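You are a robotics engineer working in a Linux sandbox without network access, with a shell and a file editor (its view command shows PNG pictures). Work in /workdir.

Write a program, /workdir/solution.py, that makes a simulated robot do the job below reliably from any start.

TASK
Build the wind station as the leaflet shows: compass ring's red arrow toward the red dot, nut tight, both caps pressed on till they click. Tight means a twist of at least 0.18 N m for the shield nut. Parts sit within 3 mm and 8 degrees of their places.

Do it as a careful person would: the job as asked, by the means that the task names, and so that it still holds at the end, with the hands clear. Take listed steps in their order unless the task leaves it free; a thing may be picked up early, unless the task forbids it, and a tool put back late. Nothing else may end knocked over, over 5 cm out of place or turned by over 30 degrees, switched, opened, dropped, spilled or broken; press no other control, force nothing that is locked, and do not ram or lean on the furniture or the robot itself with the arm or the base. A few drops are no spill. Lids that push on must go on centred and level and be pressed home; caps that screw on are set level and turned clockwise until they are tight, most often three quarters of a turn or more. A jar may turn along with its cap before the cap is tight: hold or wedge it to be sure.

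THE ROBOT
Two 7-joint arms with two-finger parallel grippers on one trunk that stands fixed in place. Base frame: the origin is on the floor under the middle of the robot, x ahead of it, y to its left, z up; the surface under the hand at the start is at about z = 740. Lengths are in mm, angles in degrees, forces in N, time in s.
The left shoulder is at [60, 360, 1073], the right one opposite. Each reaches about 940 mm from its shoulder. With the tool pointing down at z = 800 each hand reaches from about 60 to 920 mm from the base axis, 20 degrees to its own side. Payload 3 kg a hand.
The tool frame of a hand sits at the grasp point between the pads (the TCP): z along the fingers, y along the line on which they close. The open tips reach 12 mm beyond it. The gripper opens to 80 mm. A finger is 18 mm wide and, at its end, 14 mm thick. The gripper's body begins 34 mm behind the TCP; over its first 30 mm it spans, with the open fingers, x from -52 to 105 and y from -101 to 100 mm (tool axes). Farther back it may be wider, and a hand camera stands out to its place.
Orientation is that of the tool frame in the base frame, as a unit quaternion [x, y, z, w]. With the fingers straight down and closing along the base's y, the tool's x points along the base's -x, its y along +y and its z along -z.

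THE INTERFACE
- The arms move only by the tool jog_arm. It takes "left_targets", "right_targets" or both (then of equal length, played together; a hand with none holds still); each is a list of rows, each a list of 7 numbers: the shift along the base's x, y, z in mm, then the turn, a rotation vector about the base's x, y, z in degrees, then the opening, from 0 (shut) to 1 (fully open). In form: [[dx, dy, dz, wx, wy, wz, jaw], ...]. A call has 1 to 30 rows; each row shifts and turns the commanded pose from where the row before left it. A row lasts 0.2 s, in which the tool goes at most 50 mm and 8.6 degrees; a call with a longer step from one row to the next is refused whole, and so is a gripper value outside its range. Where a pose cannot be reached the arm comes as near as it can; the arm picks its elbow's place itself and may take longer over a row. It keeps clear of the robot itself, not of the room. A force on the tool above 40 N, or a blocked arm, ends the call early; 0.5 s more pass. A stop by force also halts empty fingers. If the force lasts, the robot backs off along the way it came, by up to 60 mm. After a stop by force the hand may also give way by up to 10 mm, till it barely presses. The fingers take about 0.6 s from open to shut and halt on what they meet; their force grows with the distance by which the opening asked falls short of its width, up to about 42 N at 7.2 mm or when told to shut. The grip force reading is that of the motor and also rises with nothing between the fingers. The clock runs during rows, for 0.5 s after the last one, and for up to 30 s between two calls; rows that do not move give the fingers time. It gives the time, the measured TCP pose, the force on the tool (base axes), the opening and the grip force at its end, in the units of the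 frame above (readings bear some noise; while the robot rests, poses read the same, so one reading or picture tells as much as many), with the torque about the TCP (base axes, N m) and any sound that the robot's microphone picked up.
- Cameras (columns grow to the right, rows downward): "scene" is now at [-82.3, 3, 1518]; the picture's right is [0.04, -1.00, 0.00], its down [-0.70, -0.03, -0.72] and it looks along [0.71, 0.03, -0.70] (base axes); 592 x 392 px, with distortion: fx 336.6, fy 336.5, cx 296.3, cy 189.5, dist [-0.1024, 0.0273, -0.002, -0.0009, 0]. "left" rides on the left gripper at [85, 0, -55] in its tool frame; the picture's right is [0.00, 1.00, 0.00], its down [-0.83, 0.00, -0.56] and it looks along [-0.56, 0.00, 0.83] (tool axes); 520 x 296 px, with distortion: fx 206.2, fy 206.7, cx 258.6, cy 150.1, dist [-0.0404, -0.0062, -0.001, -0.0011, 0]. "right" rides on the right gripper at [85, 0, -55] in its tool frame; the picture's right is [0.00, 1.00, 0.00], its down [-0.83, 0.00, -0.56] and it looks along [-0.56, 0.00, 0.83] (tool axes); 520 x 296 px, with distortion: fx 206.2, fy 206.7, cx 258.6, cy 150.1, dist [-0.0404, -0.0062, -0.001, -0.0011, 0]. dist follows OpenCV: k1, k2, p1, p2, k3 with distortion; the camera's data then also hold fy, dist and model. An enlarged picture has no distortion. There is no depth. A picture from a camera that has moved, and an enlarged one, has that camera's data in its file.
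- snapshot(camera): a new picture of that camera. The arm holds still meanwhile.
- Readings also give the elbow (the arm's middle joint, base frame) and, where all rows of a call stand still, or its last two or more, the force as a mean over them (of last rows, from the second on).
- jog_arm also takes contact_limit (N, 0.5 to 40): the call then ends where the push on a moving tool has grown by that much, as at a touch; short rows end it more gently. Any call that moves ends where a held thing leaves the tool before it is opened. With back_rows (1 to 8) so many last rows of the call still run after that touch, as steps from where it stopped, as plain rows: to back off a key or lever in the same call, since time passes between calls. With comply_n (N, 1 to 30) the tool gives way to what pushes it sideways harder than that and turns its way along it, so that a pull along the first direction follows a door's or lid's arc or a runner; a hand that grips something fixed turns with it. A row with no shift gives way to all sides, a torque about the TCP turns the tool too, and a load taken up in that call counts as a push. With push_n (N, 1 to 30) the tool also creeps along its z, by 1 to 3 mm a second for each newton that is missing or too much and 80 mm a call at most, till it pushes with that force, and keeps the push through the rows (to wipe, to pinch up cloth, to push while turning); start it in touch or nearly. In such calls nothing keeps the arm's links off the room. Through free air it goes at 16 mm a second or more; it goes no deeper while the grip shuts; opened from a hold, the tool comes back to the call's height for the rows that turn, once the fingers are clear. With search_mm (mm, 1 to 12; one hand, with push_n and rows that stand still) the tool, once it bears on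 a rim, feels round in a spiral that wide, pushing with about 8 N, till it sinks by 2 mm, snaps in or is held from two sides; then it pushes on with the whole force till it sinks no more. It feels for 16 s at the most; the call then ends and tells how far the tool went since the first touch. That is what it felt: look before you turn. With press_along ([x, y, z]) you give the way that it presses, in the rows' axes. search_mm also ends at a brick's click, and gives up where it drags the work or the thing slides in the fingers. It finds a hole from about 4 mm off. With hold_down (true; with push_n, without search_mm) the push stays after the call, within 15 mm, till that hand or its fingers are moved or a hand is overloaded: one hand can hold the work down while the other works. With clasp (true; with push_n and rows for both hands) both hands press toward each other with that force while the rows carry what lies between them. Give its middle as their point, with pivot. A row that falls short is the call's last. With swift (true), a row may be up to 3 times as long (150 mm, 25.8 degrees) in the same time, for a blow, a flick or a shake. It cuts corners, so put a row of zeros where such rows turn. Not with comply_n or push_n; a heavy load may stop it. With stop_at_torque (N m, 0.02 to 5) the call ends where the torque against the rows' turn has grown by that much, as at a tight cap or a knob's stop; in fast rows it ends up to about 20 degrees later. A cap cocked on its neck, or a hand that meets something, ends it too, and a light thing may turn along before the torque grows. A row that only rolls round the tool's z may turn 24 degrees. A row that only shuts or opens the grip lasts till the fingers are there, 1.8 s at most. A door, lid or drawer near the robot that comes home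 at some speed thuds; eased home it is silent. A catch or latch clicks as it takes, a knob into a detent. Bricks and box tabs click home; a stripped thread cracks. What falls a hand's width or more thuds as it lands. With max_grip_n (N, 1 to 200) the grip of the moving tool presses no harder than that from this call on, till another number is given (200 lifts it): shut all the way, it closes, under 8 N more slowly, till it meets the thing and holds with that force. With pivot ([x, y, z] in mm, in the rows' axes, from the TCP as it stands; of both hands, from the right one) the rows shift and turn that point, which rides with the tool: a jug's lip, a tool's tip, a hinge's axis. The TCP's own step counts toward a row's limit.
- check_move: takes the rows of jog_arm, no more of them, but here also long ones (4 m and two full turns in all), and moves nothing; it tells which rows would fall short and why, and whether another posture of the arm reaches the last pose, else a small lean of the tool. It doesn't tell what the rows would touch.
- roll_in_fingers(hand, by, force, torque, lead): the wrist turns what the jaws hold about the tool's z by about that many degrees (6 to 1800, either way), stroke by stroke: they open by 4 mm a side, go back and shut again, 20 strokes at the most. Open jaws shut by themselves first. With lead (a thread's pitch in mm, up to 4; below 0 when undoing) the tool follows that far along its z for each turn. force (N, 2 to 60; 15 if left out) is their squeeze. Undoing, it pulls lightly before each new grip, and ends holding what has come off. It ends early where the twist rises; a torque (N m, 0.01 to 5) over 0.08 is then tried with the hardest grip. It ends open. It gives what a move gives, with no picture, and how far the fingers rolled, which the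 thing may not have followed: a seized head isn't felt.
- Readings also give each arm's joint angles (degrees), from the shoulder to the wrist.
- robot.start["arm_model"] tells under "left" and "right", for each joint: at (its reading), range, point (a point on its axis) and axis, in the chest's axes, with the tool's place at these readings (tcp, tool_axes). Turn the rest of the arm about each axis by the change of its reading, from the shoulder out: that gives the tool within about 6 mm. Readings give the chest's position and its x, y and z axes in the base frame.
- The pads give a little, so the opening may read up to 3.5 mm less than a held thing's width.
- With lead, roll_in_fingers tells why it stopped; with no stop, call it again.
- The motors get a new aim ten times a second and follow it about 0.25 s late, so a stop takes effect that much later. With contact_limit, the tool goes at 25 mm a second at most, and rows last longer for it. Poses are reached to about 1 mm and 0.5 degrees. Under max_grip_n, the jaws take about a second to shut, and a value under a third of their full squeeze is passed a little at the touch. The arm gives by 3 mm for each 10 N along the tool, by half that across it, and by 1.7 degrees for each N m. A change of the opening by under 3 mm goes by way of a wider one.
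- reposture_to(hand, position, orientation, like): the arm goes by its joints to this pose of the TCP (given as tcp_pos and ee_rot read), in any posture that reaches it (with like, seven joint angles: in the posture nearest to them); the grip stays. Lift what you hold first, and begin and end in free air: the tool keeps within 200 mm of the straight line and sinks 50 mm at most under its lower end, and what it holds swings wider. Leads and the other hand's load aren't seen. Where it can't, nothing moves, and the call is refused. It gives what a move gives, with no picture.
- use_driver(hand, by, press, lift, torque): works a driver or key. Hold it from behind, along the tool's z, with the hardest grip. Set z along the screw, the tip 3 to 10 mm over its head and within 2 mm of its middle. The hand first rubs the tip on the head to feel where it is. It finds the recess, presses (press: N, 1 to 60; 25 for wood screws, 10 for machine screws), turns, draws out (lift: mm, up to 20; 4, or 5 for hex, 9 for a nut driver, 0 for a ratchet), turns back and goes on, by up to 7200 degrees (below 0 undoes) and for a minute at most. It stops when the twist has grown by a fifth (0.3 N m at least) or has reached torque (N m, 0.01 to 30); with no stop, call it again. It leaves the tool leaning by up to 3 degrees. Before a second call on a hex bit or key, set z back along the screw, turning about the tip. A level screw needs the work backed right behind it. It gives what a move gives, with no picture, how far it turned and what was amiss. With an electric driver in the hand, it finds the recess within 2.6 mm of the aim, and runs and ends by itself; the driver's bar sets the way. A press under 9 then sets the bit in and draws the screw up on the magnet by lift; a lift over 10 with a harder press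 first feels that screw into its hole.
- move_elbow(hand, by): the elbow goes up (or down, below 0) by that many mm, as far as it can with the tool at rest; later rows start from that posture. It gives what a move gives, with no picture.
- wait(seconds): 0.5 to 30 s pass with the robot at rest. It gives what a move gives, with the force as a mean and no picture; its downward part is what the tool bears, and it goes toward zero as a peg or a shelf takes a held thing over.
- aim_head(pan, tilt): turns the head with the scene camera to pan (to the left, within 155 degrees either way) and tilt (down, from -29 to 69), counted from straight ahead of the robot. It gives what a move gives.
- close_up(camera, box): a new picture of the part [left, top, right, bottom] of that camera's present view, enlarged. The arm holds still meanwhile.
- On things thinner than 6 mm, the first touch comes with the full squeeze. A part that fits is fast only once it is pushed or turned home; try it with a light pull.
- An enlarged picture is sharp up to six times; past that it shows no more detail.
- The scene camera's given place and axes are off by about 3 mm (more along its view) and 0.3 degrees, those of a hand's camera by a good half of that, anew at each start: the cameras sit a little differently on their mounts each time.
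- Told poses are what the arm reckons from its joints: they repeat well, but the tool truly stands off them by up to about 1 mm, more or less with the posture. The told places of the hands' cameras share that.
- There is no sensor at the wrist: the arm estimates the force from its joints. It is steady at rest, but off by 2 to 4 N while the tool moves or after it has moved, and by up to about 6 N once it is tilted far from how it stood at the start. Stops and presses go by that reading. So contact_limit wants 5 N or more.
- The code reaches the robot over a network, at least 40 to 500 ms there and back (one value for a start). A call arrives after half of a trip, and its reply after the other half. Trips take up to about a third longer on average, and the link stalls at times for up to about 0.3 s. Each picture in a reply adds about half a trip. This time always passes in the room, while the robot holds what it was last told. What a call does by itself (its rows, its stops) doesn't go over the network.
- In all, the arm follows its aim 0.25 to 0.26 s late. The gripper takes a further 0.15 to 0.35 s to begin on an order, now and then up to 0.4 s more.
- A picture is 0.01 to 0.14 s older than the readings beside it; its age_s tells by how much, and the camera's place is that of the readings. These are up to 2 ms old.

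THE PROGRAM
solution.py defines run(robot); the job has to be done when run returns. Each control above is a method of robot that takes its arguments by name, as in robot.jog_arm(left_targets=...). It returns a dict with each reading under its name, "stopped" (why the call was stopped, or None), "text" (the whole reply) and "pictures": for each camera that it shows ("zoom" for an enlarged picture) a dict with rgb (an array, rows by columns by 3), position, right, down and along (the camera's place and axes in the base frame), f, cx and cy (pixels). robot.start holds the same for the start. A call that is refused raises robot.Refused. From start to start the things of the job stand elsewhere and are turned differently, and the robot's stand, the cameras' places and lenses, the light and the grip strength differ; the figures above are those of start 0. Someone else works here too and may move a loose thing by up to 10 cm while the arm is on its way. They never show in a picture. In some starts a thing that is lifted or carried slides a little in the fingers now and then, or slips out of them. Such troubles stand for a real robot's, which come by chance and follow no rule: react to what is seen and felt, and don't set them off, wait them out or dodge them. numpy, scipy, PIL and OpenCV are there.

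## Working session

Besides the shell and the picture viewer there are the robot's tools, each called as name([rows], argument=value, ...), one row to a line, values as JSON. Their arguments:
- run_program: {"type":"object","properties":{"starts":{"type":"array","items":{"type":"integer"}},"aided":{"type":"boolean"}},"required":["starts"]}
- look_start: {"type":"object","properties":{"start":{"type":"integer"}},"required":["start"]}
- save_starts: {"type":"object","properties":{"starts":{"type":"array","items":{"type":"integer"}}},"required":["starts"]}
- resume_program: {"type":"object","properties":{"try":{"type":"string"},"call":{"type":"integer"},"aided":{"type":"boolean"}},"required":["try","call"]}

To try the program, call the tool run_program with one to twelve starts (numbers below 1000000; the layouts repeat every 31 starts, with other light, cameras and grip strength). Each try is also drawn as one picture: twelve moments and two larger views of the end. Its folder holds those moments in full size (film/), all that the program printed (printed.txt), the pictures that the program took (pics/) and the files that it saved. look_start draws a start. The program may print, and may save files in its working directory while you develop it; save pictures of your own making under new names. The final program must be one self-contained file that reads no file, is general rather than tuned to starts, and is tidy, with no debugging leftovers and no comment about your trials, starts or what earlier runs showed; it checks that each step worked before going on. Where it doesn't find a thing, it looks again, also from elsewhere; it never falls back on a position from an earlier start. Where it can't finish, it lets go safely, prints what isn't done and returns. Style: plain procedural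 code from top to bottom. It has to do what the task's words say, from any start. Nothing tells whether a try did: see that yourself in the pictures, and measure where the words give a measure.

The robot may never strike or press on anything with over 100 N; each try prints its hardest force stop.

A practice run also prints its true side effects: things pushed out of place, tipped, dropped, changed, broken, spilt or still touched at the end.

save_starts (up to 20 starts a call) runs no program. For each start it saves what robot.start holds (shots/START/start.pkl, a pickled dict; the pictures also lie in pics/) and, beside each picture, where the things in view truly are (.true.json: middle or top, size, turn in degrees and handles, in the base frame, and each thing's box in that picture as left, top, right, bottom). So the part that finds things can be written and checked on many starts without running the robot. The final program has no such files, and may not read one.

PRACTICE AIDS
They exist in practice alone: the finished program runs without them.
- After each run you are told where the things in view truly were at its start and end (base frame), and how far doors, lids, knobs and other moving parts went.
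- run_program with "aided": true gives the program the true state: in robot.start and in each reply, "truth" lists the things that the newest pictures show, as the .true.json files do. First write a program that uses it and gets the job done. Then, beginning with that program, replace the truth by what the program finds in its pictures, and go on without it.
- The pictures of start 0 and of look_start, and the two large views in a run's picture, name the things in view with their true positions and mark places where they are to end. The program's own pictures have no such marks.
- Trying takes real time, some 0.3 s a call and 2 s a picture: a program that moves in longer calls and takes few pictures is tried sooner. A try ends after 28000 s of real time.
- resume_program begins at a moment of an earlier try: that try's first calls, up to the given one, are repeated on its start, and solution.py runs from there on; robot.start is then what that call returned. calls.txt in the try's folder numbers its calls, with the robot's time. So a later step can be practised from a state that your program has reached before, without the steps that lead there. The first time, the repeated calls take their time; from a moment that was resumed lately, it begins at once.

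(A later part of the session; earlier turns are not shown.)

```bash
cd /workdir && cat src/g_build.py src/i_run.py
```

```text
# ---------------------------------------------------------------- nut and caps

NUT_START, NUT_HOME, NUT_TWIST = 109.0, 101.5, 0.18


def stands_fast(job, hand, arc):
    """Turns the nut in short steps. Tells whether it bore the twist, so that its corners forced the fingers apart."""
    idle, widths, twists = job["now"][hand + "_wrist_torque"][2], [], []
    for pose in arc:
        reply = play(job, hand, [pose], [0], max_grip_n=28)
        widths.append(reply[hand + "_width"])
        twists.append(reply[hand + "_wrist_torque"][2] - idle)
    return max(widths - np.minimum.accumulate(widths)) > 0.65 and max(twists) > NUT_TWIST


def tighten(job, hand):
    """Turns the nut down stroke by stroke, till it sits on the roof and has stood fast twice."""
    nut, = of_kind(job["mounted"], "shield nut")
    point, fast = GRIPS["shield nut"][0][0], 0
    for stroke in range(70):
        axis = nut["pose"][:3, 3]
        arc = [shift(*axis) @ grip_pose(point, outward(job, hand, axis) - 8.2 * step, 38) for step in range(-9, 10)]
        arc = [pose for pose in arc if ease(job, hand, pose) > 2 and spare_reach(job, hand, pose) > 18]
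        if stroke == 0:
            travel(job, hand, raised(arc[0], 35), FULL_GAP)
        if stroke % 5 == 0 or fast:
            change = follow(job, hand, [nut], 4, (2, 2, 2, 0, 0, 0))
            displace(without(station(job), nut), shift(*change[:2, 3]))
            arc = [change @ pose for pose in arc]
        to_go = nut["pose"][2, 3] - job["beam"]["pose"][2, 3] - NUT_HOME
        if fast == 2:
            break
        move(job, hand, arc[0], gap=38, stride=10)
        settle(job, hand, arc[0], 1.1)
        arc[0] = job["aim"][hand]
        if to_go < 1.2 or stroke > 45 or fast:
            fast += stands_fast(job, hand, arc)
        else:
            play(job, hand, arc, [0] * len(arc))
    move(job, hand, raised(job["aim"][hand], 35), gap=38, stride=15, max_grip_n=200)
    if fast < 2 or to_go > 2.5:
        raise Mishap("the nut does not come tight on the roof")
    measure_beam(job)


def clicks_home(job, hand):
    """Presses the cap in the fingers down till it clicks; if nothing is heard, a light pull tells whether it is fast."""
    for force in (13, 18, 23):
        if not job["heard"]:
            press(job, hand, force)
    if job["heard"]:
        return True
    feel(job, hand, raised(job["aim"][hand], 2))
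    return bool(feel(job, hand, raised(job["aim"][hand], 14), stride=2, contact_limit=7))


# ---------------------------------------------------------------- hubs and racks

def on_hub(job, hub):
    return [hub] + [thing for thing in job["mounted"] if HUB.get(thing["kind"]) == hub["kind"]]


def turn_hub(job, hand, hub, yaw, within):
    """Turns a hub to the yaw by straddling the socket on the robot's side, or the tail's fin, and leading it round."""
    period = LOOKS[hub["kind"]][1]
    for _ in range(6):
        axis, by = hub["pose"][:3, 3], wrapped(yaw - yaw_of(hub["pose"]))
        if abs(by) < within:
            return
        azimuth, best = outward(job, hand, axis), 180 - np.clip(by / 2, -30, 30)
        first = best + wrapped(yaw_of(hub["pose"]) - azimuth - best, period)
        last = np.clip(first + by, 85, 275)
        by_fin = any(abs(wrapped(yaw_of(tail["pose"]) - azimuth - first)) < 45
                     for tail in of_kind(on_hub(job, hub), "tail"))
        spot, gap = ([82, 0, 57], 7) if by_fin else ([26, 0, 14], 19.5)
        arc = [leaning(axis + carried(turn(z=azimuth + angle), spot), azimuth, 14) @ turn(z=-angle) @ shift(z=-8)
               for angle in np.linspace(first, last, int(abs(last - first) / 7) + 2)]
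        travel(job, hand, raised(arc[0], 32), 32)
        move(job, hand, arc[0], stride=5, contact_limit=9)
        play(job, hand, arc + arc[-1:] * 2, [gap] * (len(arc) + 2))
        move(job, hand, raised(arc[-1], 65), gap=32, stride=15)
        displace(on_hub(job, hub), about(axis, last - first))
        follow(job, hand, on_hub(job, hub), 3, (2, 2, 0, 0, 0, 5), range(-period // 2, period // 2, 5))
    raise Mishap(f"the {hub['kind']} does not stay where it is turned")


def free_socket(job, hand, hub):
    """The seat of an empty socket that faces away from the arm; the hub is turned if none does."""
    options = []
    for angle in range(0, 360, LOOKS[hub["kind"]][1]):
        socket = turn(z=angle) @ shift(SOCKET_X, 0, SOCKET_Z)
        seat = hub["pose"] @ socket
        if all(length(seat[:2, 3] - thing["pose"][:2, 3]) > 10 for thing in on_hub(job, hub)):
            options.append((wrapped(outward(job, hand, seat[:3, 3]) + 12 * SIDE[hand] - yaw_of(seat)), socket))
    by, socket = min(options, key=lambda option: abs(option[0]))
    turn_hub(job, hand, hub, yaw_of(hub["pose"]) + by, 22)
    return hub["pose"] @ socket


def in_rack(job, rack):
    """The parts that stand in the rack, nearest first."""
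    spots = [(carried(inverse(rack["pose"]), thing["pose"][:3, 3]), thing) for thing in job["things"]
             if HOLDER.get(thing["kind"]) == rack["kind"]]
    return [thing for (x, y, z), thing in sorted(spots, key=lambda entry: entry[0][0])
            if abs(x) < MODELS[rack["kind"]]["high"][0] and abs(y) < 8 and z > 25]


def rack_grip(hand, rack, head, lean):
    """The tool in a rack's frame, one finger on its near end and one behind the head at x = head; and their gap."""
    end = -MODELS[rack["kind"]]["high"][0]
    span, sine, cosine = head + 6.4 - end, np.sin(np.radians(lean)), np.cos(np.radians(lean))
    drop = (span * sine + 7) / cosine
    gap = span * cosine + drop * sine
    return leaning([end, 0, 41 - drop], 0, lean) @ shift(gap / 2, 0, -12) @ turn(z=-90 * SIDE[hand]), gap


def plan_slide(job, hand, rack, part, grips):
    """The least slide of a rack after which one of the grips reaches the part.

    Gives the tool in the rack's frame, its gap, and the rack's poses: aside of its home, aside of here, and at the end.
    """
    parts, start = in_rack(job, rack), rack["pose"]
    home = job["homes"].setdefault(rack["kind"], start)
    bodies = obstacles(job, rack, *parts)
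    head, drawn = carried(inverse(start), parts[0]["pose"][:3, 3])[0], carried(inverse(start), home[:3, 3])[0]
    holds_on = [rack_grip(hand, rack, head, lean) for lean in (10, 15, 20, 25, 30, 34)]
    for aside, twist in ((0, 0), (12, 0), (12, 6), (24, 0), (24, 6), (24, 12), (30, 18), (0, -6), (-12, -12)):
        line = home @ shift(y=aside * SIDE[hand]) @ turn(z=-twist * SIDE[hand])
        usable = [(grip, gap) for grip, gap in holds_on
                  if gap < 66 and min(ease(job, hand, pose @ grip) for pose in (start, line @ shift(-drawn))) > 4]
        for (grip, gap), step in itertools.product(usable[:1], (15, -15)):
            for way in np.arange(drawn, 320 if step > 0 else -30, step):
                change = line @ shift(-way) @ inverse(start)
                moving = as_bodies([rack] + parts, change) + hand_bodies(change @ start @ grip, gap + 12)
                nearest = carried(change @ start, MODELS[rack["kind"]]["corners"])[:, 0].min()
                if clearance(moving, bodies) < 6 or nearest < TABLE_FRONT - 20:
                    break
                if any(merit(job, hand, change @ upright(part["pose"]) @ tool, 27, bodies) > 6.5 for tool in grips):
                    return grip, gap, line @ shift(-drawn), change @ start
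    raise Mishap(f"the {rack['kind']} cannot be slid into reach")


def come_to_rack(job, hand, rack, grip, gap):
    travel(job, hand, raised(rack["pose"] @ grip, 70), FULL_GAP)
    follow(job, hand, [rack] + in_rack(job, rack), 10, (5, 5, 0, 0, 0, 5), range(-8, 9, 2))
    move(job, hand, raised(rack["pose"] @ grip, 35), gap=gap + 12)
    move(job, hand, rack["pose"] @ grip, stride=5, contact_limit=9)


def leave_rack(job, hand, rack, gap, pose):
    group = [rack] + in_rack(job, rack)
    displace(group, pose @ inverse(rack["pose"]))
    move(job, hand, raised(job["aim"][hand], 70), gap=gap + 12, stride=15)
    follow(job, hand, group, 18, (5, 5, 0, 0, 0, 5), range(-14, 15, 2))


def fetch_rack(job, hand, rack, part, seat):
    """Slides a rack to where the hand can take the part out of it."""
    grips = [plan["grip"] for plan in grip_plans(job, hand, part, seat) if plan["at seat"] > 7]
    grip, gap, beside, end = plan_slide(job, hand, rack, part, grips)
    come_to_rack(job, hand, rack, grip, gap)
    move(job, hand, beside @ grip, end @ grip, gap=gap - 3, stride=10)
    leave_rack(job, hand, rack, gap, end)


def return_rack(job, hand, kind):
    """Pushes an emptied rack back along its length to where it stood."""
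    for rack in of_kind(job["things"], kind):
        way = carried(inverse(rack["pose"]), job["homes"].get(kind, rack["pose"])[:3, 3])[0]
        if way > 20:
            end, head = rack["pose"] @ shift(way), 30 - MODELS[kind]["high"][0]
            options = [rack_grip(hand, rack, head, lean) for lean in (10, 15, 20, 25, 30, 34)]
            grip, gap = max(options, key=lambda option: min(ease(job, hand, end @ option[0]), 6))
            come_to_rack(job, hand, rack, grip, gap)
            move(job, hand, end @ grip, gap=gap, stride=10)
            leave_rack(job, hand, rack, gap, end)


def align_hub(job, hand, kind, yaw, period):
    """Turns a hub till an arm of the kind points along the beam as in the leaflet."""
    arm, hub = of_kind(job["mounted"], kind)[0], of_kind(job["mounted"], HUB[kind])[0]
    by = wrapped(yaw_of(job["beam"]["pose"]) + yaw - yaw_of(arm["pose"]), period)
    turn_hub(job, hand, hub, yaw_of(hub["pose"]) + by, 3)


# ---------------------------------------------------------------- the leaflet

# For each kind: the height of its seat over the table, and by how much it is higher when it meets its pin or socket.
SEATS = {"shield plate": (25, 86), "shield roof": (79, 32), "shield nut": (NUT_START, 7), "compass ring": (38, 28),
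         "bearing": (66, 42), "rotor hub": (73, 35), "vane hub": (73, 35), "cap": (98, 10)}
PLATE_PITCH = 18.0


def fetch(job, hand, kind, seat):
    """Gets a part of the kind into the fingers; one that has strayed comes first. Gives the seat, turned to suit."""
    parts = sorted(of_kind(job["things"], kind), key=lambda part: length(part["pose"][:3, 3] - job["shoulder"][hand]))
    parts = [part for part in parts if part["doubted"]][:1] or (parts[-1:] if kind in HUB else parts)
    if not parts:
        raise Mishap(f"no {kind} is in sight")
    racks = [rack for rack in of_kind(job["things"], HOLDER.get(kind)) if not without(parts, *in_rack(job, rack))]
    stands, in_reach = tilt_of(parts[0]["pose"]) < 7, choose_grip(job, [hand], parts, seat)["merit"] > 3
    if stands and racks:
        if not in_reach:
            fetch_rack(job, hand, racks[0], parts[0], seat)
    elif not stands or not in_reach and choose_grip(job, list(SIDE), parts, seat)["merit"] < 1:
        take_stray(job, hand, parts[0], seat)
        if kind in HUB:
            return best_seat(job, seat)
        parts = [lay_down(job)]
        parts[0]["pose"] = shift(*parts[0]["pose"][:2, 3], TABLE) @ turn(z=yaw_of(parts[0]["pose"]))
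    return pick(job, hand, parts, seat)


def seat_load(job, seat, entry, hub):
    """Brings the load home to its seat, lining it up anew if it jams. Gives the seat as it was last seen."""
    kind, hand = job["load"]["kind"], job["load"]["hand"]
    top, short = 70 if kind == "compass ring" else entry, 3 * (kind == "cap")
    for _ in range(3):
        seat = line_up(job, seat, top, hub)
        job["offered"] = {"kind": kind, "hand": hand, "entry": entry, "pose": inverse((hub or job["beam"])["pose"]) @ seat}
        seat = hover(job, seat, top)
        job["heard"] = []
        if lower(job, raised(seat, short), entry - short) and (kind != "cap" or clicks_home(job, hand)):
            return seat
        move(job, hand, at_level(job["aim"][hand], (seat @ inverse(job["load"]["held"]))[2, 3] + top + 13), stride=6)
    raise Mishap(f"the {kind} does not go down to its seat")


def mount(job, hand, kind, number=1):
    """Puts the part of that kind and number in its place: on the middle rod, or on the post on the hand's side."""
    if len(of_kind(job["mounted"], kind)) == number:
        return
    post, hub = 0 if kind.startswith("shield") else -POST_X * SIDE[hand], None
    if kind in HUB:
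        hub, = of_kind(job["mounted"], HUB[kind])
        seat, entry = free_socket(job, hand, hub), PEG
    else:
        below = PLATE_PITCH * (number - 1) * (kind == "shield plate")
        seat = job["beam"]["pose"] @ shift(post, 0, SEATS[kind][0] + below) @ turn(z=-90)
        entry = SEATS[kind][1] - below
    seat = fetch(job, hand, kind, seat)
    hand = job["load"]["hand"]
    part = {"kind": kind, "pose": seat_load(job, seat, entry, hub)}
    release(job)
    if not (kind == "cap" and job["heard"] or is_seated(job, hand, part)):
        raise Mishap(f"the {kind} does not sit in its place")
    take_as_mounted(job, part)
    if hub or kind in HUB.values():
        follow(job, hand, on_hub(job, hub or part), 3, (1, 1, 0, 0, 0, 5), range(-30, 31, 5))


STEPS = [
    ("setting up the left camera", calibrate, "left"),
    ("setting up the right camera", calibrate, "right"),
    ("finding the parts", survey),
    ("the first plate", mount, "right", "shield plate", 1),
    ("the second plate", mount, "right", "shield plate", 2),
    ("the third plate", mount, "right", "shield plate", 3),
    ("the roof", mount, "right", "shield roof"),
    ("setting on the nut", mount, "right", "shield nut"),
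    ("tightening the nut", tighten, "right"),
    ("the compass ring", mount, "right", "compass ring"),
    ("the vane's bearing", mount, "right", "bearing", 1),
    ("the rotor's bearing", mount, "left", "bearing", 2),
    ("the rotor hub", mount, "left", "rotor hub"),
    ("the vane hub", mount, "right", "vane hub"),
    ("the vane's cap", mount, "right", "cap", 1),
    ("the rotor's cap", mount, "left", "cap", 2),
    ("the first scoop", mount, "left", "scoop", 1),
    ("the second scoop", mount, "left", "scoop", 2),
    ("the third scoop", mount, "left", "scoop", 3),
    ("the tail", mount, "right", "tail"),
    ("the pointer", mount, "right", "pointer"),
]
TIDYING = [
    ("putting the scoops' rack back", return_rack, "left", "scoop rack"),
    ("putting the vane's rack back", return_rack, "right", "vane rack"),
    ("turning the rotor as the leaflet shows", align_hub, "left", "scoop", 0, 120),
    ("turning the vane as the leaflet shows", align_hub, "right", "pointer", 180, 360),
]


# ---------------------------------------------------------------- the whole job

def let_go(job):
    """Draws back the empty hands, sets down what is still held, and parks the arms."""
    if job["load"] and not holds(job, job["load"]):
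        job["load"] = None
    for hand in SIDE:
        aim = job["aim"][hand] = tool_pose(job, hand)
        if job["load"] and job["load"]["hand"] == hand:
            feel(job, hand, at_level(aim, TABLE + 150), stride=8)
        else:
            back = aim @ shift(z=-70 * (tilt_of(aim) < 150 and aim[2, 3] > HIGH))
            feel(job, hand, at_level(back, HIGH), gap=opening_for(job["now"][hand + "_width"]), stride=15, max_grip_n=200)
    if job["load"]:
        lay_down(job)
    for hand in SIDE:
        park(job, hand)


def attempt(job, name, action, *arguments):
    """Does a step; after a mishap it lets go, looks at everything anew and tries again. Tells whether it got done."""
    for tries in range(7):
        try:
            if tries and action is not let_go:
                let_go(job)
                if job["beam"]:
                    survey(job)
            action(job, *arguments)
            return True
        except (Mishap, job["robot"].Refused) as trouble:
            print(f"Trouble with {name}: {trouble}")
    return False


def run(robot):
    job = connect(robot)
    left_over = list(STEPS)
    while left_over and attempt(job, *left_over[0]):
        del left_over[0]
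    left_over += [step for step in TIDYING + [("clearing the hands", let_go)] if not attempt(job, *step)]
    print("Not done: " + ", ".join(step[0] for step in left_over) if left_over else "The wind station is built.")
```

```bash
cd /workdir && cat src/h_stray.py; cat mock.py; cat dr.py; cat e3.py; cat e1.py; cat off.py; cat ed.py
```

```text
# ---------------------------------------------------------------- finding a part that has fallen

# The colours that a kind may show, besides its own, on sides that are turned up only when it has fallen.
SHADES = {"bearing": ("steel",), "shield nut": ("dark",), "rotor hub": ("dark",), "vane hub": ("navy",),
          "pointer": ("navy",), "tail": ("navy",)}


def shades_mask(view, kind):
    return colour_mask(view, LOOKS[kind][0] + SHADES.get(kind, ()))


def look_down(job, hand, place, spot, margin):
    """A close-up of the spot, from as near to over the place as the hand gets."""
    azimuth = outward(job, hand, spot)
    pose = leaning([place[0], place[1], TABLE + 170], azimuth, 34)
    while spare_reach(job, hand, pose) < 15:
        pose = shift(*0.01 * (job["shoulder"][hand] - pose[:3, 3])[:2]) @ pose
    travel(job, hand, pose, FULL_GAP)
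    view = close_up(job, hand, [spot], margin)
    return tinted(view, balanced(view))


def odd_spots(job, view, kind):
    """Where the view shows the kind's colour and no known thing accounts for it; the likeliest by size come first."""
    supports = of_kind(job["things"], *HOLDER.values()) + [job["beam"]]
    posts = shape(MODELS["beam"]["solids"][1:]), job["beam"]["pose"]
    mask = colour_mask(view, LOOKS[kind][0]) > widened(covered(view, obstacles(job, *supports) + [posts]), 4)
    mask |= shades_mask(view, kind) > widened(covered(view, obstacles(job)), 5)
    mask = cv2.morphologyEx(np.uint8(mask > widened(covered(view, view["screens"]), 8)), cv2.MORPH_OPEN, None)
    count, labels, boxes, _ = cv2.connectedComponentsWithStats(widened(mask, 6))
    radius, spots = MODELS[kind]["radius"], []
    for box, area in zip(boxes[1:], np.bincount(labels[mask > 0], minlength=count)[1:]):
        spot = on_level(view, box[:2] + box[2:4] / 2, TABLE + 18)
        size = radius * pixels_per_mm(view, spot)
        if TABLE_FRONT - 20 < spot[0] < 1030 and abs(spot[1]) < 650 and max(box[2:4]) < 3 * size + 12:
            spots.append((abs(np.log(area / (0.8 * size ** 2))), spot))
    return [spot for unlike, spot in sorted(spots, key=lambda entry: entry[0])[:3] if unlike < 2.5]


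def rough_poses(model, period, view, maps, facing, slack):
    """For each side that the model may turn to the camera, the poses near facing that match the view best."""
    offsets, poses = lattice(1.5 * slack, *28 * facing[:3, :2].T), []
    spins = [facing @ turn(z=angle) @ inverse(facing) for angle in range(0, 360, 8)]
    for polar in range(0, 181, 15):
        for azimuth in np.arange(0, max(period, 1), 20 / max(np.sin(np.radians(polar)), 0.05)):
            pose = facing @ turn(y=polar) @ turn(z=azimuth) @ shift(*-model["middle"])
            edges = visible_edges(model, pose, view, 3 * slack * pixels_per_mm(view, facing[:3, 3]))
            scores = np.array([edge_scores(view, maps, carried(spin, edges), offsets) for spin in spins])
            poses += [shift(*offsets[scores[k].argmax()]) @ spins[k] @ pose for k in scores.max(1).argsort()[-3:]]
    return poses


def locate(job, kind, views, spot):
    """Fits a part that may lie any way up to several views of a spot. Gives its pose, or None."""
    model, twins = MODELS[kind], as_bodies(of_kind(job["things"], kind))
    facing = shift(*spot) @ toward(spot - views[0]["pose"][:3, 3])
    slack, scale = 0.5 + model["radius"] / 45, pixels_per_mm(views[0], spot)
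    maps = [edge_maps(view, slack * scale,
                      widened(np.uint8(shades_mask(view, kind) > widened(covered(view, twins), 10)), 6))
            for view in views]
    poses = rough_poses(model, LOOKS[kind][1], views[0], maps[0], facing, slack)
    offsets, ranked = lattice(1.5 * slack, *(facing[:3, :3] * [slack, slack, 30]).T), []
    for pose in poses:
        scores = sum(edge_scores(view, layers, visible_edges(model, pose, view, 2 * slack * scale), offsets)
                     for view, layers in zip(views, maps))
        ranked.append((scores.max(), shift(*offsets[scores.argmax()]) @ pose))
    views, fits = [dict(view, screens=view["screens"] + screens_near(job, spot)) for view in views], [(0.35, None)]
    for _, pose in sorted(ranked, key=lambda entry: -entry[0])[:16]:
        for reach in (2 * slack, 1.0):
            pose, support = refine(model, pose, views, (5, 5, 5, 15, 15, 15), reach)
        if clearance([(model, pose)], as_bodies(station(job)) + twins + [TABLE_TOP]) > -3.5:
            fits.append(((support - 0.4) * np.sqrt(len(visible_edges(model, pose, views[0])[0])), pose))
    return max(fits, key=lambda fit: fit[0])[1]


def find_stray(job, kind, overview):
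    """Looks closely at each odd spot of the overview, then at those that the hands' cameras find over the table."""
    for hand, x, y in ((None, 0, 0), ("right", 860, -170), ("left", 860, 130), ("right", 660, -300), ("left", 660, 300)):
        view = look_down(job, hand, [x - 40, y], np.array([x, y, TABLE]), 300) if hand else overview
        for spot in odd_spots(job, view, kind):
            nearer = "left" if spot[1] > 0 else "right"
            places = carried(shift(*spot) @ turn(z=outward(job, nearer, spot)),
                             [[-110, 0, 0], [-30, 110, 0], [-30, -110, 0]])
            pose = locate(job, kind, [look_down(job, nearer, place, spot, MODELS[kind]["radius"] + 28)
                                      for place in places], spot)
            if pose is not None:
                return job["things"].append({"kind": kind, "pose": pose, "doubted": True})
    print(f"A {kind} is not in sight.")


# ---------------------------------------------------------------- taking it up and turning it over

MEETING = (680.0, 0.0, TABLE + 260)


def across(radius, z, frame=np.eye(4)):
    points = carried(frame, circle(radius, z, 24))
    return list(zip(points[:12], points[12:]))


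def hub_pinches(arms):
    pairs = [(SOCKET_X, -8.35, 9), (SOCKET_X, 8.35, 9)], [(SOCKET_X, 0, 0), (SOCKET_X, 0, SOCKET_Z)]
    return ([carried(turn(z=angle), pair) for pair in pairs for angle in range(0, 360, 360 // arms)]
            + [((0, 0, 0), (0, 0, 23.9))] + across(9.35, 19.5))


# For each kind: pairs of opposite points by which it can be held in any position, in order of choice.
PLUG = [((0, 0, -PEG), (0, 0, 11)), ((0, -6.4, 5.5), (0, 6.4, 5.5)), ((0, -4, -9.5), (0, 4, -9.5)),
        ((-4, 0, -9.5), (4, 0, -9.5))]
PINCHES = {
    "shield plate": across(9.5, 17) + across(31, 1.5), "shield roof": across(9.5, 17) + across(36, 1.5),
    "shield nut": across(14.7, 11) + [((0, 0, 0), (0, 0, 16))], "compass ring": across(29, 5),
    "bearing": across(11, 3.5) + [((0, 0, 0), (0, 0, 7))], "cap": across(10.5, 6) + [((0, 0, 0), (0, 0, 15.7))],
    "rotor hub": hub_pinches(3), "vane hub": hub_pinches(2),
    "scoop": PLUG + across(20.85, 1.5, CUP_AXIS),
    "pointer": PLUG + across(5.8, 29, NOSE_AXIS) + [((-6.4, 0, 5.5), (48.5, 0, 5.5))],
    "tail": PLUG + [((55, -1.5, 18), (55, 1.5, 18)), ((54, 0, 0.4), (54, 0, 44.4)), ((-6.4, 0, 8), (62.6, 0, 5))],
}


def all_holds(job, hand, part, seat):
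    """The ways to hold a part. Each names the hands in which it suits: to mount an arm, or to stand up another part."""
    kind = part["kind"]
    if kind in HUB:
        ways = [dict(plan, suits=[hand]) for plan in grip_plans(job, hand, part, seat) if plan["at seat"] > 7]
    else:
        ways = [{"grip": grip_pose(point, angle, lean), "width": width, "suits": list(SIDE)}
                for point, width, _, turns in GRIPS[kind] for lean in (15, 30, 0) for angle in turns]
    ways = [dict(way, pinch=PINCH, rank=0) for way in ways]
    body = [(MODELS[kind], np.eye(4))]
    for rank, pair in enumerate(np.array(PINCHES[kind])):
        for (first, second), angle in itertools.product((pair, pair[::-1]), ANY):
            grip = shift(*pair.mean(0)) @ toward(second - first) @ turn(x=90) @ turn(y=angle) @ shift(z=-6)
            width = length(second - first)
            if clearance(hand_bodies(grip, width + 3) + hand_bodies(grip @ shift(z=-18), width + 8), body, 1) > 0:
                ways.append({"grip": grip, "width": width, "suits": [], "pinch": np.array([0, 0, 6.0]),
                             "rank": rank / len(PINCHES[kind])})
    return ways


def ways_to_lift(job, part, ways):
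    """The tool poses within reach that pinch a lying part, also a little askew, as (cost, hand, way, pose)."""
    options, wanted = [], {hand for way in ways for hand in way["suits"]}
    for way in ways:
        exact = part["pose"] @ way["grip"] @ shift(*way["pinch"])
        roll = np.degrees(np.arctan2(exact[2, 1], -exact[2, 2]))
        if tilt_of(exact) < 120 or abs(roll) > 40:
            continue
        for level, swivel, lift in itertools.product({0, round(roll / 2), round(roll)}, (0, 12, -12), (0, 2, 4, 6)):
            pose = nudged(exact @ turn(x=level), [0, 0, lift, 0, 0, swivel]) @ shift(*-way["pinch"])
            touches = carried(inverse(pose) @ exact, [[0, way["width"] / 2, 0], [0, -way["width"] / 2, 0]])
            askew = np.hypot(level, swivel)
            if askew > 22 or touches[:, 2].max() > 11:
                continue
            cost = askew / 8 + max(touches[:, 2].max() - 8, 0) + 2 * way["rank"] + (180 - tilt_of(pose)) / 45
            cost += 10 * sum(length(step_between(pose, spent) / [1, 1, 1, 3, 3, 3]) < 12 for spent in job["spent"])
            options += [(cost + (0 if hand in way["suits"] else 5 if OTHER[hand] in wanted else 7), hand, way, pose)
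                        for hand in SIDE if min(ease(job, hand, pose), ease(job, hand, pose @ shift(z=-45))) > 4]
    return sorted(options, key=lambda option: option[0])


def choose_lift(job, part, ways):
    """The cheapest way to lift the part that keeps the hand off the table and off other things."""
    bodies, best = obstacles(job, part), (np.inf,)
    for cost, hand, way, pose in ways_to_lift(job, part, ways):
        if cost >= best[0]:
            break
        moving = [body for back in (0, 20, 45) for body in hand_bodies(pose @ shift(z=-back), opening_for(way["width"]))]
        if min(carried(place, body["corners"])[:, 2].min() for body, place in moving) > TABLE:
            room = clearance(moving, bodies + as_bodies([part]), 4)
            if room > 0.5 and cost + 4 - room < best[0]:
                best = cost + 4 - room, hand, way, pose
    if len(best) == 1:
        raise Mishap(f"the {part['kind']} lies where no hand can grip it")
    return best[1:]


def meeting(job, ways, room):
    """A pose of the part at which each hand reaches its way to hold it, with that much room between them; or None."""
    between = (ways["right"]["grip"] - ways["left"]["grip"])[:3, 2]
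    if length(between) < 1.35:
        return None
    middle = (ways["right"]["grip"] + ways["left"]["grip"])[:3, 3] / 2
    poses = [shift(*MEETING) @ turn(y=angle) @ turn(x=-90) @ inverse(toward(between)) @ shift(*-middle)
             for angle in ANY]
    comfort = [min(min(120 - abs(attitude(job, hand, pose @ way["grip"])[2] - 190),
                       40 + 150 * (pose @ way["grip"])[:3, 2] @ [0.5, 0, -0.87]) for hand, way in ways.items())
               for pose in poses]
    hands = [[body for gap, back in ((way["width"], 0), (opening_for(way["width"]), 0), (opening_for(way["width"]), 25))
              for body in hand_bodies(way["grip"] @ shift(z=-back), gap)] for way in ways.values()]
    return poses[np.argmax(comfort)] if max(comfort) > 0 and clearance(*hands, room) >= room else None


def next_hold(job, hand, way, ways, passes, room):
    """How the other hand is to take the part, so that it is held as it suits after so many passes; or None."""
    for other in ways:
        if passes > 1 or OTHER[hand] in other["suits"]:
            if meeting(job, {hand: way, OTHER[hand]: other}, room) is not None:
                if passes == 1 or next_hold(job, OTHER[hand], other, ways, passes - 1, room):
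                    return other
    return None


def sight_load(job, hand, play_of_turn):
    """Finds the load, which may have turned by that much in the fingers, with this hand's camera. Gives its pose."""
    load = job["load"]
    model, holder = MODELS[load["kind"]], tool_pose(job, load["hand"])
    view = close_up(job, hand, carried(holder @ load["held"], model["corners"]), 10)
    view["screens"] += hand_bodies(holder, job["now"][load["hand"] + "_width"]) * (hand != load["hand"])
    poses = [inverse(view["tool"]) @ holder @ turn(*angles) @ load["held"]
             for angles in lattice(6, *play_of_turn * np.eye(3))]
    pose, support = search(model, poses, in_tool_frame(view), 8, (3, 3, 3, 6, 6, 6), tries=12)
    if support < 0.33 or not holds(job, load):
        raise Mishap(f"the {load['kind']} does not sit in the fingers as it should")
    return view["tool"] @ pose


def hand_over(job, ways):
    """Passes the load to the other hand. Gives the way in which that one holds it."""
    load = job["load"]
    giver, taker = load["hand"], OTHER[load["hand"]]
    way = {"grip": inverse(load["held"]), "width": job["now"][giver + "_width"]}
    for passes, room in itertools.product((1, 2) if load["kind"] in HUB else (1,), (6, 1.5)):
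        other = next_hold(job, giver, way, ways, passes, room)
        if other:
            break
    else:
        raise Mishap(f"the {load['kind']} cannot be passed to the other hand")
    pose = meeting(job, {giver: way, taker: other}, room)
    move(job, giver, at_level(job["aim"][giver], MEETING[2]))
    travel(job, giver, pose @ way["grip"])
    near = pose @ other["grip"] @ shift(z=-65)
    move(job, taker, shift(y=90 * SIDE[taker]) @ near, near, gap=opening_for(other["width"]))
    pose = sight_load(job, taker, 6)
    move(job, taker, pose @ other["grip"] @ shift(z=-45))
    grasp(job, taker, dict(load, pose=pose), pose @ other["grip"], other["width"])
    back = job["aim"][giver] @ shift(z=-65)
    move(job, giver, back, shift(y=90 * SIDE[giver]) @ back, gap=opening_for(way["width"]), stride=15)
    travel(job, taker, leaning([620, 300 * SIDE[taker], MEETING[2]], 40 * SIDE[taker], 15))
    return other


def take_stray(job, hand, part, seat):
    """Lifts a part that lies anyhow, and passes it from hand to hand till it is held as it suits."""
    ways = all_holds(job, hand, part, seat)
    hand, way, goal = choose_lift(job, part, ways)
    job["spent"].append(goal)
    travel(job, hand, goal @ shift(z=-45), opening_for(way["width"]))
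    goal = follow(job, hand, [part], 4, (2, 2, 0.3, 0, 0, 0)) @ goal
    grasp(job, hand, part, goal, way["width"])
    move(job, hand, raised(job["aim"][hand], 10), raised(goal, 10) @ shift(z=-45), stride=6, contact_limit=12)
    for _ in range(4):
        hand = job["load"]["hand"]
        job["load"]["held"] = inverse(tool_pose(job, hand)) @ sight_load(job, hand, 24)
        if hand in way["suits"]:
            return
        way = hand_over(job, ways)
    raise Mishap(f"the {part['kind']} does not come to lie right in the fingers")


# ---------------------------------------------------------------- looking at everything

def find_base(job, view):
    """Finds the beam in the head camera's view; if it is new or has moved, measures it with a hand's camera."""
    old, pose, support = job["beam"] and job["beam"]["pose"], None, 0
    if job["beam"]:
        pose, support = search(MODELS["beam"], [old @ turn(z=angle) for angle in (0, -2, 2, -4, 4)],
                               dict(view, screens=as_bodies(job["mounted"])), 15, (4, 4, 0, 0, 0, 1))
        if support > 0.35 and length(step_between(old, pose) * [1, 1, 0, 0, 0, 2.4]) < 4:
            return
    if support <= 0.35:
        pose, support = find_beam(view)
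    if support < 0.25:
        raise Mishap("the base is not in sight")
    if job["beam"]:
        displace(job["mounted"], pose @ inverse(old))
    job["beam"] = {"kind": "beam", "pose": pose}
    view["pose"] = measure_beam(job) @ view["pose"]
    job["fix"]["scene"] = inverse(job["mount"]["scene"]) @ view["pose"]


def find_hub(job, hub):
    """Finds how a hub is turned, however far it has swung."""
    hand, axis, group = "left" if hub["kind"] == "rotor hub" else "right", hub["pose"][:3, 3], on_hub(job, hub)
    view = look_down(job, hand, axis - [70, 0, 0], axis + [0, 0, 20], 90)
    pose, _ = search(assembly(as_bodies(group)), [hub["pose"] @ turn(z=angle) for angle in range(0, 360, 2)], view, 4,
                     (2, 2, 0, 0, 0, 5), tries=8)
    displace(group, pose @ inverse(hub["pose"]))
    follow(job, hand, group, 3, (1, 1, 0, 0, 0, 5), range(-6, 7, 3))


def find_offered(job):
    """Looks whether the part that was last brought to a seat has stayed there, or is stuck on the way down to it."""
    offer = job["offered"]
    kind, period, seat = offer["kind"], LOOKS[offer["kind"]][1], offer["pose"]
    if kind in HUB:
        seat = of_kind(job["mounted"], HUB[kind])[0]["pose"] @ seat
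    else:
        seat = job["beam"]["pose"] @ seat
    spot = raised(seat, offer["entry"] / 2)[:3, 3]
    views = [look_down(job, offer["hand"], spot + place, spot, 2 * MODELS[kind]["radius"])
             for place in ([-90, 0, 0], [-60, 80 * SIDE[offer["hand"]], 0])]
    views = [dict(view, screens=view["screens"] + screens_near(job, spot)) for view in views]
    turns = range(-9, 10, 3) if kind in HUB else range(0, max(period, 1), 5)
    poses = [raised(seat, height) @ turn(z=angle) for height in np.arange(-1, offer["entry"] + 4, 3) for angle in turns]
    spread = 2, 2, 4, 3, 3, 5 * (period > 0)
    pose, support = refine(MODELS[kind], search(MODELS[kind], poses, views[0], 2, spread, tries=8)[0], views, spread)
    if support > 0.45 and kind != "cap" and sits_on(kind, pose, seat):
        take_as_mounted(job, {"kind": kind, "pose": shift(*seat[:3, 3]) @ turn(z=yaw_of(pose))})
    elif support > 0.45:
        return [{"kind": kind, "pose": pose, "doubted": True}]
    return []


def trusted(job, part):
    """Whether a sighting from afar will do: not where a grip has failed, nor at a new place for a part that was lost."""
    for old in of_kind(job["things"], part["kind"]):
        if length((old["pose"] - part["pose"])[:3, 3]) < 9:
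            return not old["doubted"]
    return part["kind"] != job["lifted"]


def missing(things):
    return [kind for kind in KIT for _ in range(KIT[kind] - len(of_kind(things, kind)))]


def survey(job):
    """Parks the arms, and finds the station and all that is not mounted yet."""
    for hand in SIDE:
        park(job, hand)
    view = joined([close_up(job, "scene", [[x, y, TABLE]], 140) for x in (670, 920) for y in (350, -30, -410)])
    find_base(job, view)
    for hub in of_kind(job["mounted"], *HUB.values()):
        find_hub(job, hub)
    stuck = find_offered(job) if job["offered"] else []
    known = as_bodies(station(job) + stuck)
    holders = take_stock(view, ["scoop rack", "tray"], known)
    holders += take_stock(view, ["vane rack"], known + as_bodies(holders))
    for holder in holders:
        holder["pose"] = holder["pose"] @ turn(z=180 * (abs(yaw_of(holder["pose"])) > 90))
    parts = take_stock(view, missing(job["mounted"] + stuck), known)
    job["things"] = [part for part in parts if trusted(job, part)] + stuck + holders
    for kind in missing(job["mounted"] + job["things"]):
        find_stray(job, kind, view)
exec(open("off.py").read())
import sys
LOG=[]
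class R:
    class Refused(Exception): pass
def setpose(job,hand,T):
    job['now'][hand+'_tcp_pos']=T[:3,3].tolist(); job['now'][hand+'_ee_rot']=Rotation.from_matrix(T[:3,:3]).as_quat().tolist()
def call(job,control,**a):
    st=None
    for hand in SIDE:
        T=tool_pose(job,hand)
        for row in a.get(hand+'_targets',[]):
            assert length(row[:3])<=50 and length(row[3:6])<=8.6,row
            T=nudged(T,np.array(row[:6])); job['now']['clock']+=0.2
            w=row[6]*80 or job.get('w',0); job['now'][hand+'_width']=w
            if ease(job,hand,T)<-3: LOG.append(('ease',round(ease(job,hand,T))))
            for t in station(job)+job['things']:
                c=clearance([(HAND,T)],as_bodies([t]),3)
                if c<2: LOG.append(('hand',t['kind'],round(c)))
        setpose(job,hand,T)
    job['now']['clock']+=0.7
    if 'push_n' in a: job['heard']=['snap']
    if a.get('max_grip_n')==28:
        of_kind(job['mounted'],'shield nut')[0]['pose'][2,3]=841.5
    return {'stopped':st,'right_width':28+np.random.rand()*1.3,'right_wrist_torque':[0,0,.4]}
def look_at(job,hand,thing,*a,**k): return thing['pose'],0.9
def check_load(job): return False
def measure_beam(job): pass
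pp=pick
def pick(job,plan):
    job['w']=plan['width']; LOG.append('%s%.0f/%.0f'%(plan['hand'][0],plan['merit'],180-tilt_of(plan['grip']))); pp(job,plan)
ps=plan_slide
def plan_slide(job,hand,rack,*a):
    r=ps(job,hand,rack,*a); LOG.append(('slide',step_between(rack['pose'],r[3])[[0,1,5]].round().tolist())); return r
def prep(job):
    job['robot']=R(); job['now']={'clock':0,'right_wrist_torque':[0,0,0]}
    for h in SIDE: setpose(job,h,job['aim'][h]); job['now'][h+'_width']=80
    for t in job['things']:
        if t['kind'] in HOLDER.values(): t['pose']=t["pose"] @ turn(z=180 * (abs(yaw_of(t["pose"])) > 90))
    return job
def fake(s):
    import glob
    f=sorted(glob.glob(f'runs/*_start{s}/ck_01.pkl'))
    if f and s!=7: return prep(pickle.load(open(f[-1],'rb')))
    r=R(); r.start=pickle.load(open(f'shots/{s%31}/start.pkl','rb')); job=connect(r)
    LL=pickle.load(open(f'runs/008_start{s}/log.pkl','rb')); v=joined([as_view(p,camera_pose(p)) for p in LL[:3]])
    T,q=find_beam(v); job['beam']={'kind':'beam','pose':T}; B=as_bodies(station(job))
    job['things']=take_stock(v,[k for k in KIT for _ in range(KIT[k])],B); H=take_stock(v,('tray','scoop rack'),B); job['things']+=H+take_stock(v,['vane rack'],B+as_bodies(H)); return prep(job)
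if __name__=='__main__':
  for s in sys.argv[1:]:
    job=fake(int(s)); t0=time.time(); o=[]
    for action,*a in STEPS:
        LOG.clear()
        try: action(job,*a)
        except Mishap as e: LOG.append(str(e).upper())
        if LOG: o.append('%s %s'%(a[1][-5:] if len(a)>1 else 'tight',' '.join(map(str,dict.fromkeys(map(str,LOG))))))
    print(s,'%.0f s cpu %.0f'%(job['now']['clock'],time.time()-t0),'; '.join(o).replace("'",""))
from off import *
import glob
from PIL import Image
def unslim(r):
    v=as_view({'rgb':r['rgb'],'f':r['f'],'cx':r['centre'][0],'cy':r['centre'][1]},r['pose'])
    if r.get('tool') is not None: v['tool']=r['tool']; v['screens']=[(finger_shape(80),r['tool'])]
    return v
def drops(pat='runs/018_*/drops.pkl'):
    for f in sorted(glob.glob(pat)):
        for i,d in enumerate(pickle.load(open(f,'rb'))):
            d['name']='%s/%d'%(f.split('/')[1][9:],i); yield d
def sheet(tiles,n=9):
    tiles=list(tiles)
    while len(tiles)%n: tiles.append(tiles[0]*0)
    Image.fromarray(np.vstack([np.hstack(tiles[i:i+n]) for i in range(0,len(tiles),n)])).save('/tmp/m.png')
def tile(im,text,size=130):
    h,w=im.shape[:2]; im=cv2.resize(np.ascontiguousarray(im[:,(w-h)//2:(w+h)//2]),(size,size),interpolation=cv2.INTER_AREA)
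    cv2.putText(im,text,(2,11),0,.38,(255,255,0),1); return im
def experiment(robot):
    job = connect(robot)
    M = np.array([600, 0, 1000.0])
    for hand in SIDE:
        park(job, hand)
    def rows(hand, goal):
        poses = [job["aim"][hand]] + way_to(job, hand, job["aim"][hand], goal, 48)
        poses = poses[::-1][::3][::-1]
        poses = [job["aim"][hand]] + poses
        return [step_between(a, b).round(1).tolist() + [1.0] for a, b in zip(poses, poses[1:])]
    first = True
    for spread, pitch, rolls in ((90, 0, (0, 90)), (90, 0, (90, 0)), (90, 0, (180, 270)), (90, 0, (270, 180)), (65, 45, (0, 90)), (65, 45, (90, 180)), (65, 80, (180, 270)), (65, 10, (270, 0))):
        goals = {h: shift(*M) @ turn(y=-pitch) @ turn(x=-spread * SIDE[h]) @ turn(x=180) @ turn(z=roll) for h, roll in zip(SIDE, rolls)}
        back = next(b for b in range(6, 80, 2) if clearance(hand_bodies(goals["left"] @ shift(z=-b), 40), hand_bodies(goals["right"] @ shift(z=-b), 40)) > 5)
        out = []
        for h in SIDE:
            if first:
                r = robot.check_move(**{h + "_targets": rows(h, goals[h] @ shift(z=-120))})
                print("RES check", {k: str(v)[:300] for k, v in r.items() if k != "truth"})
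            feel(job, h, goals[h] @ shift(z=-120), gap=40)
        first = False
        for h in SIDE:
            r = robot.check_move(**{h + "_targets": [step_between(job["aim"][h], goals[h] @ shift(z=-back)).round(1).tolist() + [0.5]]})
            s = feel(job, h, goals[h] @ shift(z=-back), stride=15)
            out.append((h[0], r["text"][:150], s, step_between(goals[h] @ shift(z=-back), tool_pose(job, h)).round().astype(int).tolist(), "swing", round(attitude(job, h, goals[h])[2]), np.round(job["now"][h + "_joint angles"]).astype(int).tolist()))
        print("RES", spread, pitch, rolls, back, out)
        for h in SIDE:
            feel(job, h, job["aim"][h] @ shift(z=-130))
def run(robot):
    guarded(experiment, robot)
def experiment(robot):
    job = restored(robot, BLOB); hand = "right"
    nut, = of_kind(job["mounted"], "shield nut")
    point = GRIPS["shield nut"][0][0]
    def stroke(tag, gap, grip=200, back=False):
        change = follow(job, hand, [nut], 4, (2, 2, 2, 0, 0, 0))
        axis = shift(*nut["pose"][:3, 3])
        arc = [axis @ grip_pose(point, outward(job, hand, axis[:3, 3]) - angle, 38) for angle in np.arange(-7, 8) * 3.5]
        if back: arc = arc[::-1]
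        move(job, hand, arc[0], gap=38, stride=10)
        settle(job, hand, arc[0], 0.8)
        set_gap(job, hand, gap, max_grip_n=grip)
        out = []
        for pose in arc[1:]:
            play(job, hand, [pose])
            n = job["now"]
            out.append((n["right_wrist_torque"][2], n["right_width"], step_between(pose, tool_pose(job, hand))[5], n["right_grip_force"]))
        set_gap(job, hand, 38)
        out = np.array(out)
        print("RES", tag, "z %.2f" % nut["pose"][2, 3], "Tz %.2f" % out[2:, 0].mean(), "lag %.2f" % out[2:, 2].mean(), "g %.0f" % out[:, 3].mean(), job["heard"])
        print("RES  ", *out[:, 0], "|", *out[:, 1])
    job["heard"] = []
    stroke("open", 38)
    stroke("open", 38)
    stroke("g10", 0, 10)
    stroke("g15", 0, 15)
    stroke("g22", 0, 22)
    stroke("g22", 0, 22)
    stroke("full", 0)
    stroke("full", 0)
    stroke("open", 38)
    stroke("back open", 38, back=True)
    stroke("back full", 0, back=True)
    stroke("full", 0)
    stroke("full", 0)
def run(robot):
    guarded(experiment, robot)
from vw import *
import time
for f in 'd_robot e_survey f_handle g_build h_stray i_run'.split(): exec(open('src/%s.py'%f).read())
def ck(run,tag):
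    return pickle.load(open(f'runs/{run}/ck_{tag}.pkl','rb'))
import re
def sub(p,*pairs):
    p='/workdir/src/'+p; s=open(p).read()
    for a,b in zip(pairs[::2],pairs[1::2]):
        assert s.count(a)==1,(p,a,s.count(a)); s=s.replace(a,b)
    open(p,'w').write(s)
def put(name,text):
    """replaces the top-level function of this name, wherever it is"""
    import glob
    for p in sorted(glob.glob('/workdir/src/[a-x]_*.py')):
        s=open(p).read(); m=re.search(r'^def %s\(.*?(?=^\n\n\S|\Z)'%name,s,re.S|re.M)
        if m:
            t=text.strip('\n')+'\n' if text.strip() else ''
            open(p,'w').write(re.sub(r'\n{4,}','\n\n\n',s[:m.start()]+t+s[m.end():])); return
    raise KeyError(name)
```

```bash
cd /workdir && grep -n -A14 "def is_seated" src_017/*.py | head -40; cat st.sh lg.sh; cat vw.py | head -30; cat d27.py; ls runs | tail -30; nproc; free -g
```

```text
src_017/f_handle.py:276:def is_seated(job, hand, part):
src_017/f_handle.py-277-    """Checks by a close-up, and by another from farther back if need be, that a part sits where it should."""
src_017/f_handle.py-278-    period = LOOKS[part["kind"]][1]
src_017/f_handle.py-279-    for back in (0, 30):
src_017/f_handle.py-280-        move(job, hand, job["aim"][hand] @ shift(-back, 0, -back))
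src_017/f_handle.py-281-        pose, support = look_at(job, hand, part, 3, (1, 1, 3, 1, 1, 5 * (period > 0)),
src_017/f_handle.py-282-                                range(-12, 13, 4) if period else (0,), (-2, 0, 2, 5, 9))
src_017/f_handle.py-283-        error = step_between(part["pose"], pose)
src_017/f_handle.py-284-        if support > 0.4 and abs(error[2]) < 2.5 and length(error[3:5]) < 6:
src_017/f_handle.py-285-            return True
src_017/f_handle.py-286-    return False
#!/bin/bash
# st.sh run step [width] : the log of one step
awk -v s="$2" '/^STEP /{on=($2==s)} on' runs/$1/printed.txt | grep -av CHECKPOINT | sed "s/ q\[[^]]*\]//; s/ T\[[^]]*\]//; s/stopped in row \([0-9]*\) ([a-z]* hand): the force on the tool changed.*/STOP\1/; s/'//g; s/, /,/g; s/^ *//; s/ jog / /; s/contact_limit: /cl/" | cut -c1-${3:-150}
#!/bin/bash
# lg.sh dir pattern
grep -a "${2:-PLAN\|PART\|SEEN\|FIT\|contact\|push\|>>\|CHECK\|TURN\|DRAG\|GOAL\|Error}" runs/$1/printed.txt | sed "s/ q\[[^]]*\]//; s/ T\[[^]]*\]//; s/stopped in row \([0-9]*\) ([a-z]* hand): the force on the tool changed.*/STOP\1/; s/'//g; s/, /,/g; s/^ *//" | cut -c1-${3:-170}
from dims import *
def views(run):
    out={}
    for r in pickle.load(open(f'runs/{run}/views.pkl','rb')):
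        v=as_view({'rgb':r['rgb'],'f':r['f'],'cx':r['centre'][0],'cy':r['centre'][1]},r['pose'],
                  [(MODELS[k] if k in MODELS else finger_shape(2*(h[1]-25.5)),p) for k,h,p in r['screens']])
        v.update(fit=r['fit'],guess=r['guess'],kind=r['kind'],tool=r['tool']); out[r['n']]=v
    return out
def P(pose):
    r = Rotation.from_matrix(pose[:3, :3]).as_euler("ZYX", degrees=True)
    return "[%.2f %.2f %.2f | y%.1f p%.1f r%.1f]" % (*pose[:3, 3], *r)
from d26 import *
T=[]
for d in drops():
    k=d['kind']
    if d['name'] in('33/9','36/9','38/7','42/5','62/3','38/3','36/10','62/7') or k=='shield nut':
        V=[tinted(unslim(r)) for r in d['views']]; known=[(MODELS[a],p) for a,p in d['known']]
        if k=='shield nut':
            c=np.r_[d['from'][:2,3],TABLE+10]
            fits=sorted([locate(k,V,c+[x,y,0],known)[0] for x in(-36,0,36) for y in(-72,-36,0,36)],key=lambda f:-f[1]) if d['name'][:2] in('33','42','40','62') else None
            if not fits: continue
        else: fits=locate(k,V,np.array(d['true']['centre']),known)
        p,q=fits[0]; v=V[0]; m=MODELS[k]
        if abs(p[2,2])>.7:
            z=m['high'][2] if p[2,2]>0 else 0; F=p@shift(z=z)
        else:
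            n=v['pose'][:3,3]-p[:3,3]; x=np.cross(p[:3,2],n); x/=length(x); F=np.eye(4); F[:3,0]=x;F[:3,1]=p[:3,2];F[:3,3]=carried(p,m['middle'])
        g=np.stack(np.meshgrid(np.linspace(-16,16,256),np.linspace(-16,16,256)),-1); px=project(v,carried(F,np.dstack([g,g[...,0]*0]))).astype(np.float32)
        im=cv2.remap(v['rgb'],px,None,cv2.INTER_CUBIC); im=(255*(im.clip(0,255)/255)**(.6 if k=='shield nut' else 1)).astype(np.uint8)
        for r in range(0,16,2): im[126-4*(r%10==0):131,128+8*r]=(0,255,255)
        cv2.putText(im,'%s %s %.2f t%.0f'%(d['name'],k[-4:],q,tilt_of(p)),(2,11),0,.45,(255,255,0),1); T.append(im)
sheet(T,6)
014_start3
014_start7
015_start10
015_start11
015_start2
015_start4
015_start5
015_start6
015_start8
015_start9
016_start11
017_start10
017_start11
017_start2
017_start31
017_start32
017_start34
017_start35
017_start5
017_start6
017_start7
017_start8
017_start9
018_start33
018_start36
018_start38
018_start40
018_start42
018_start62
019_start36
2
               total        used        free      shared  buff/cache   available
Mem:               3           0           3           0           0           3
Swap:              0           0           0
```

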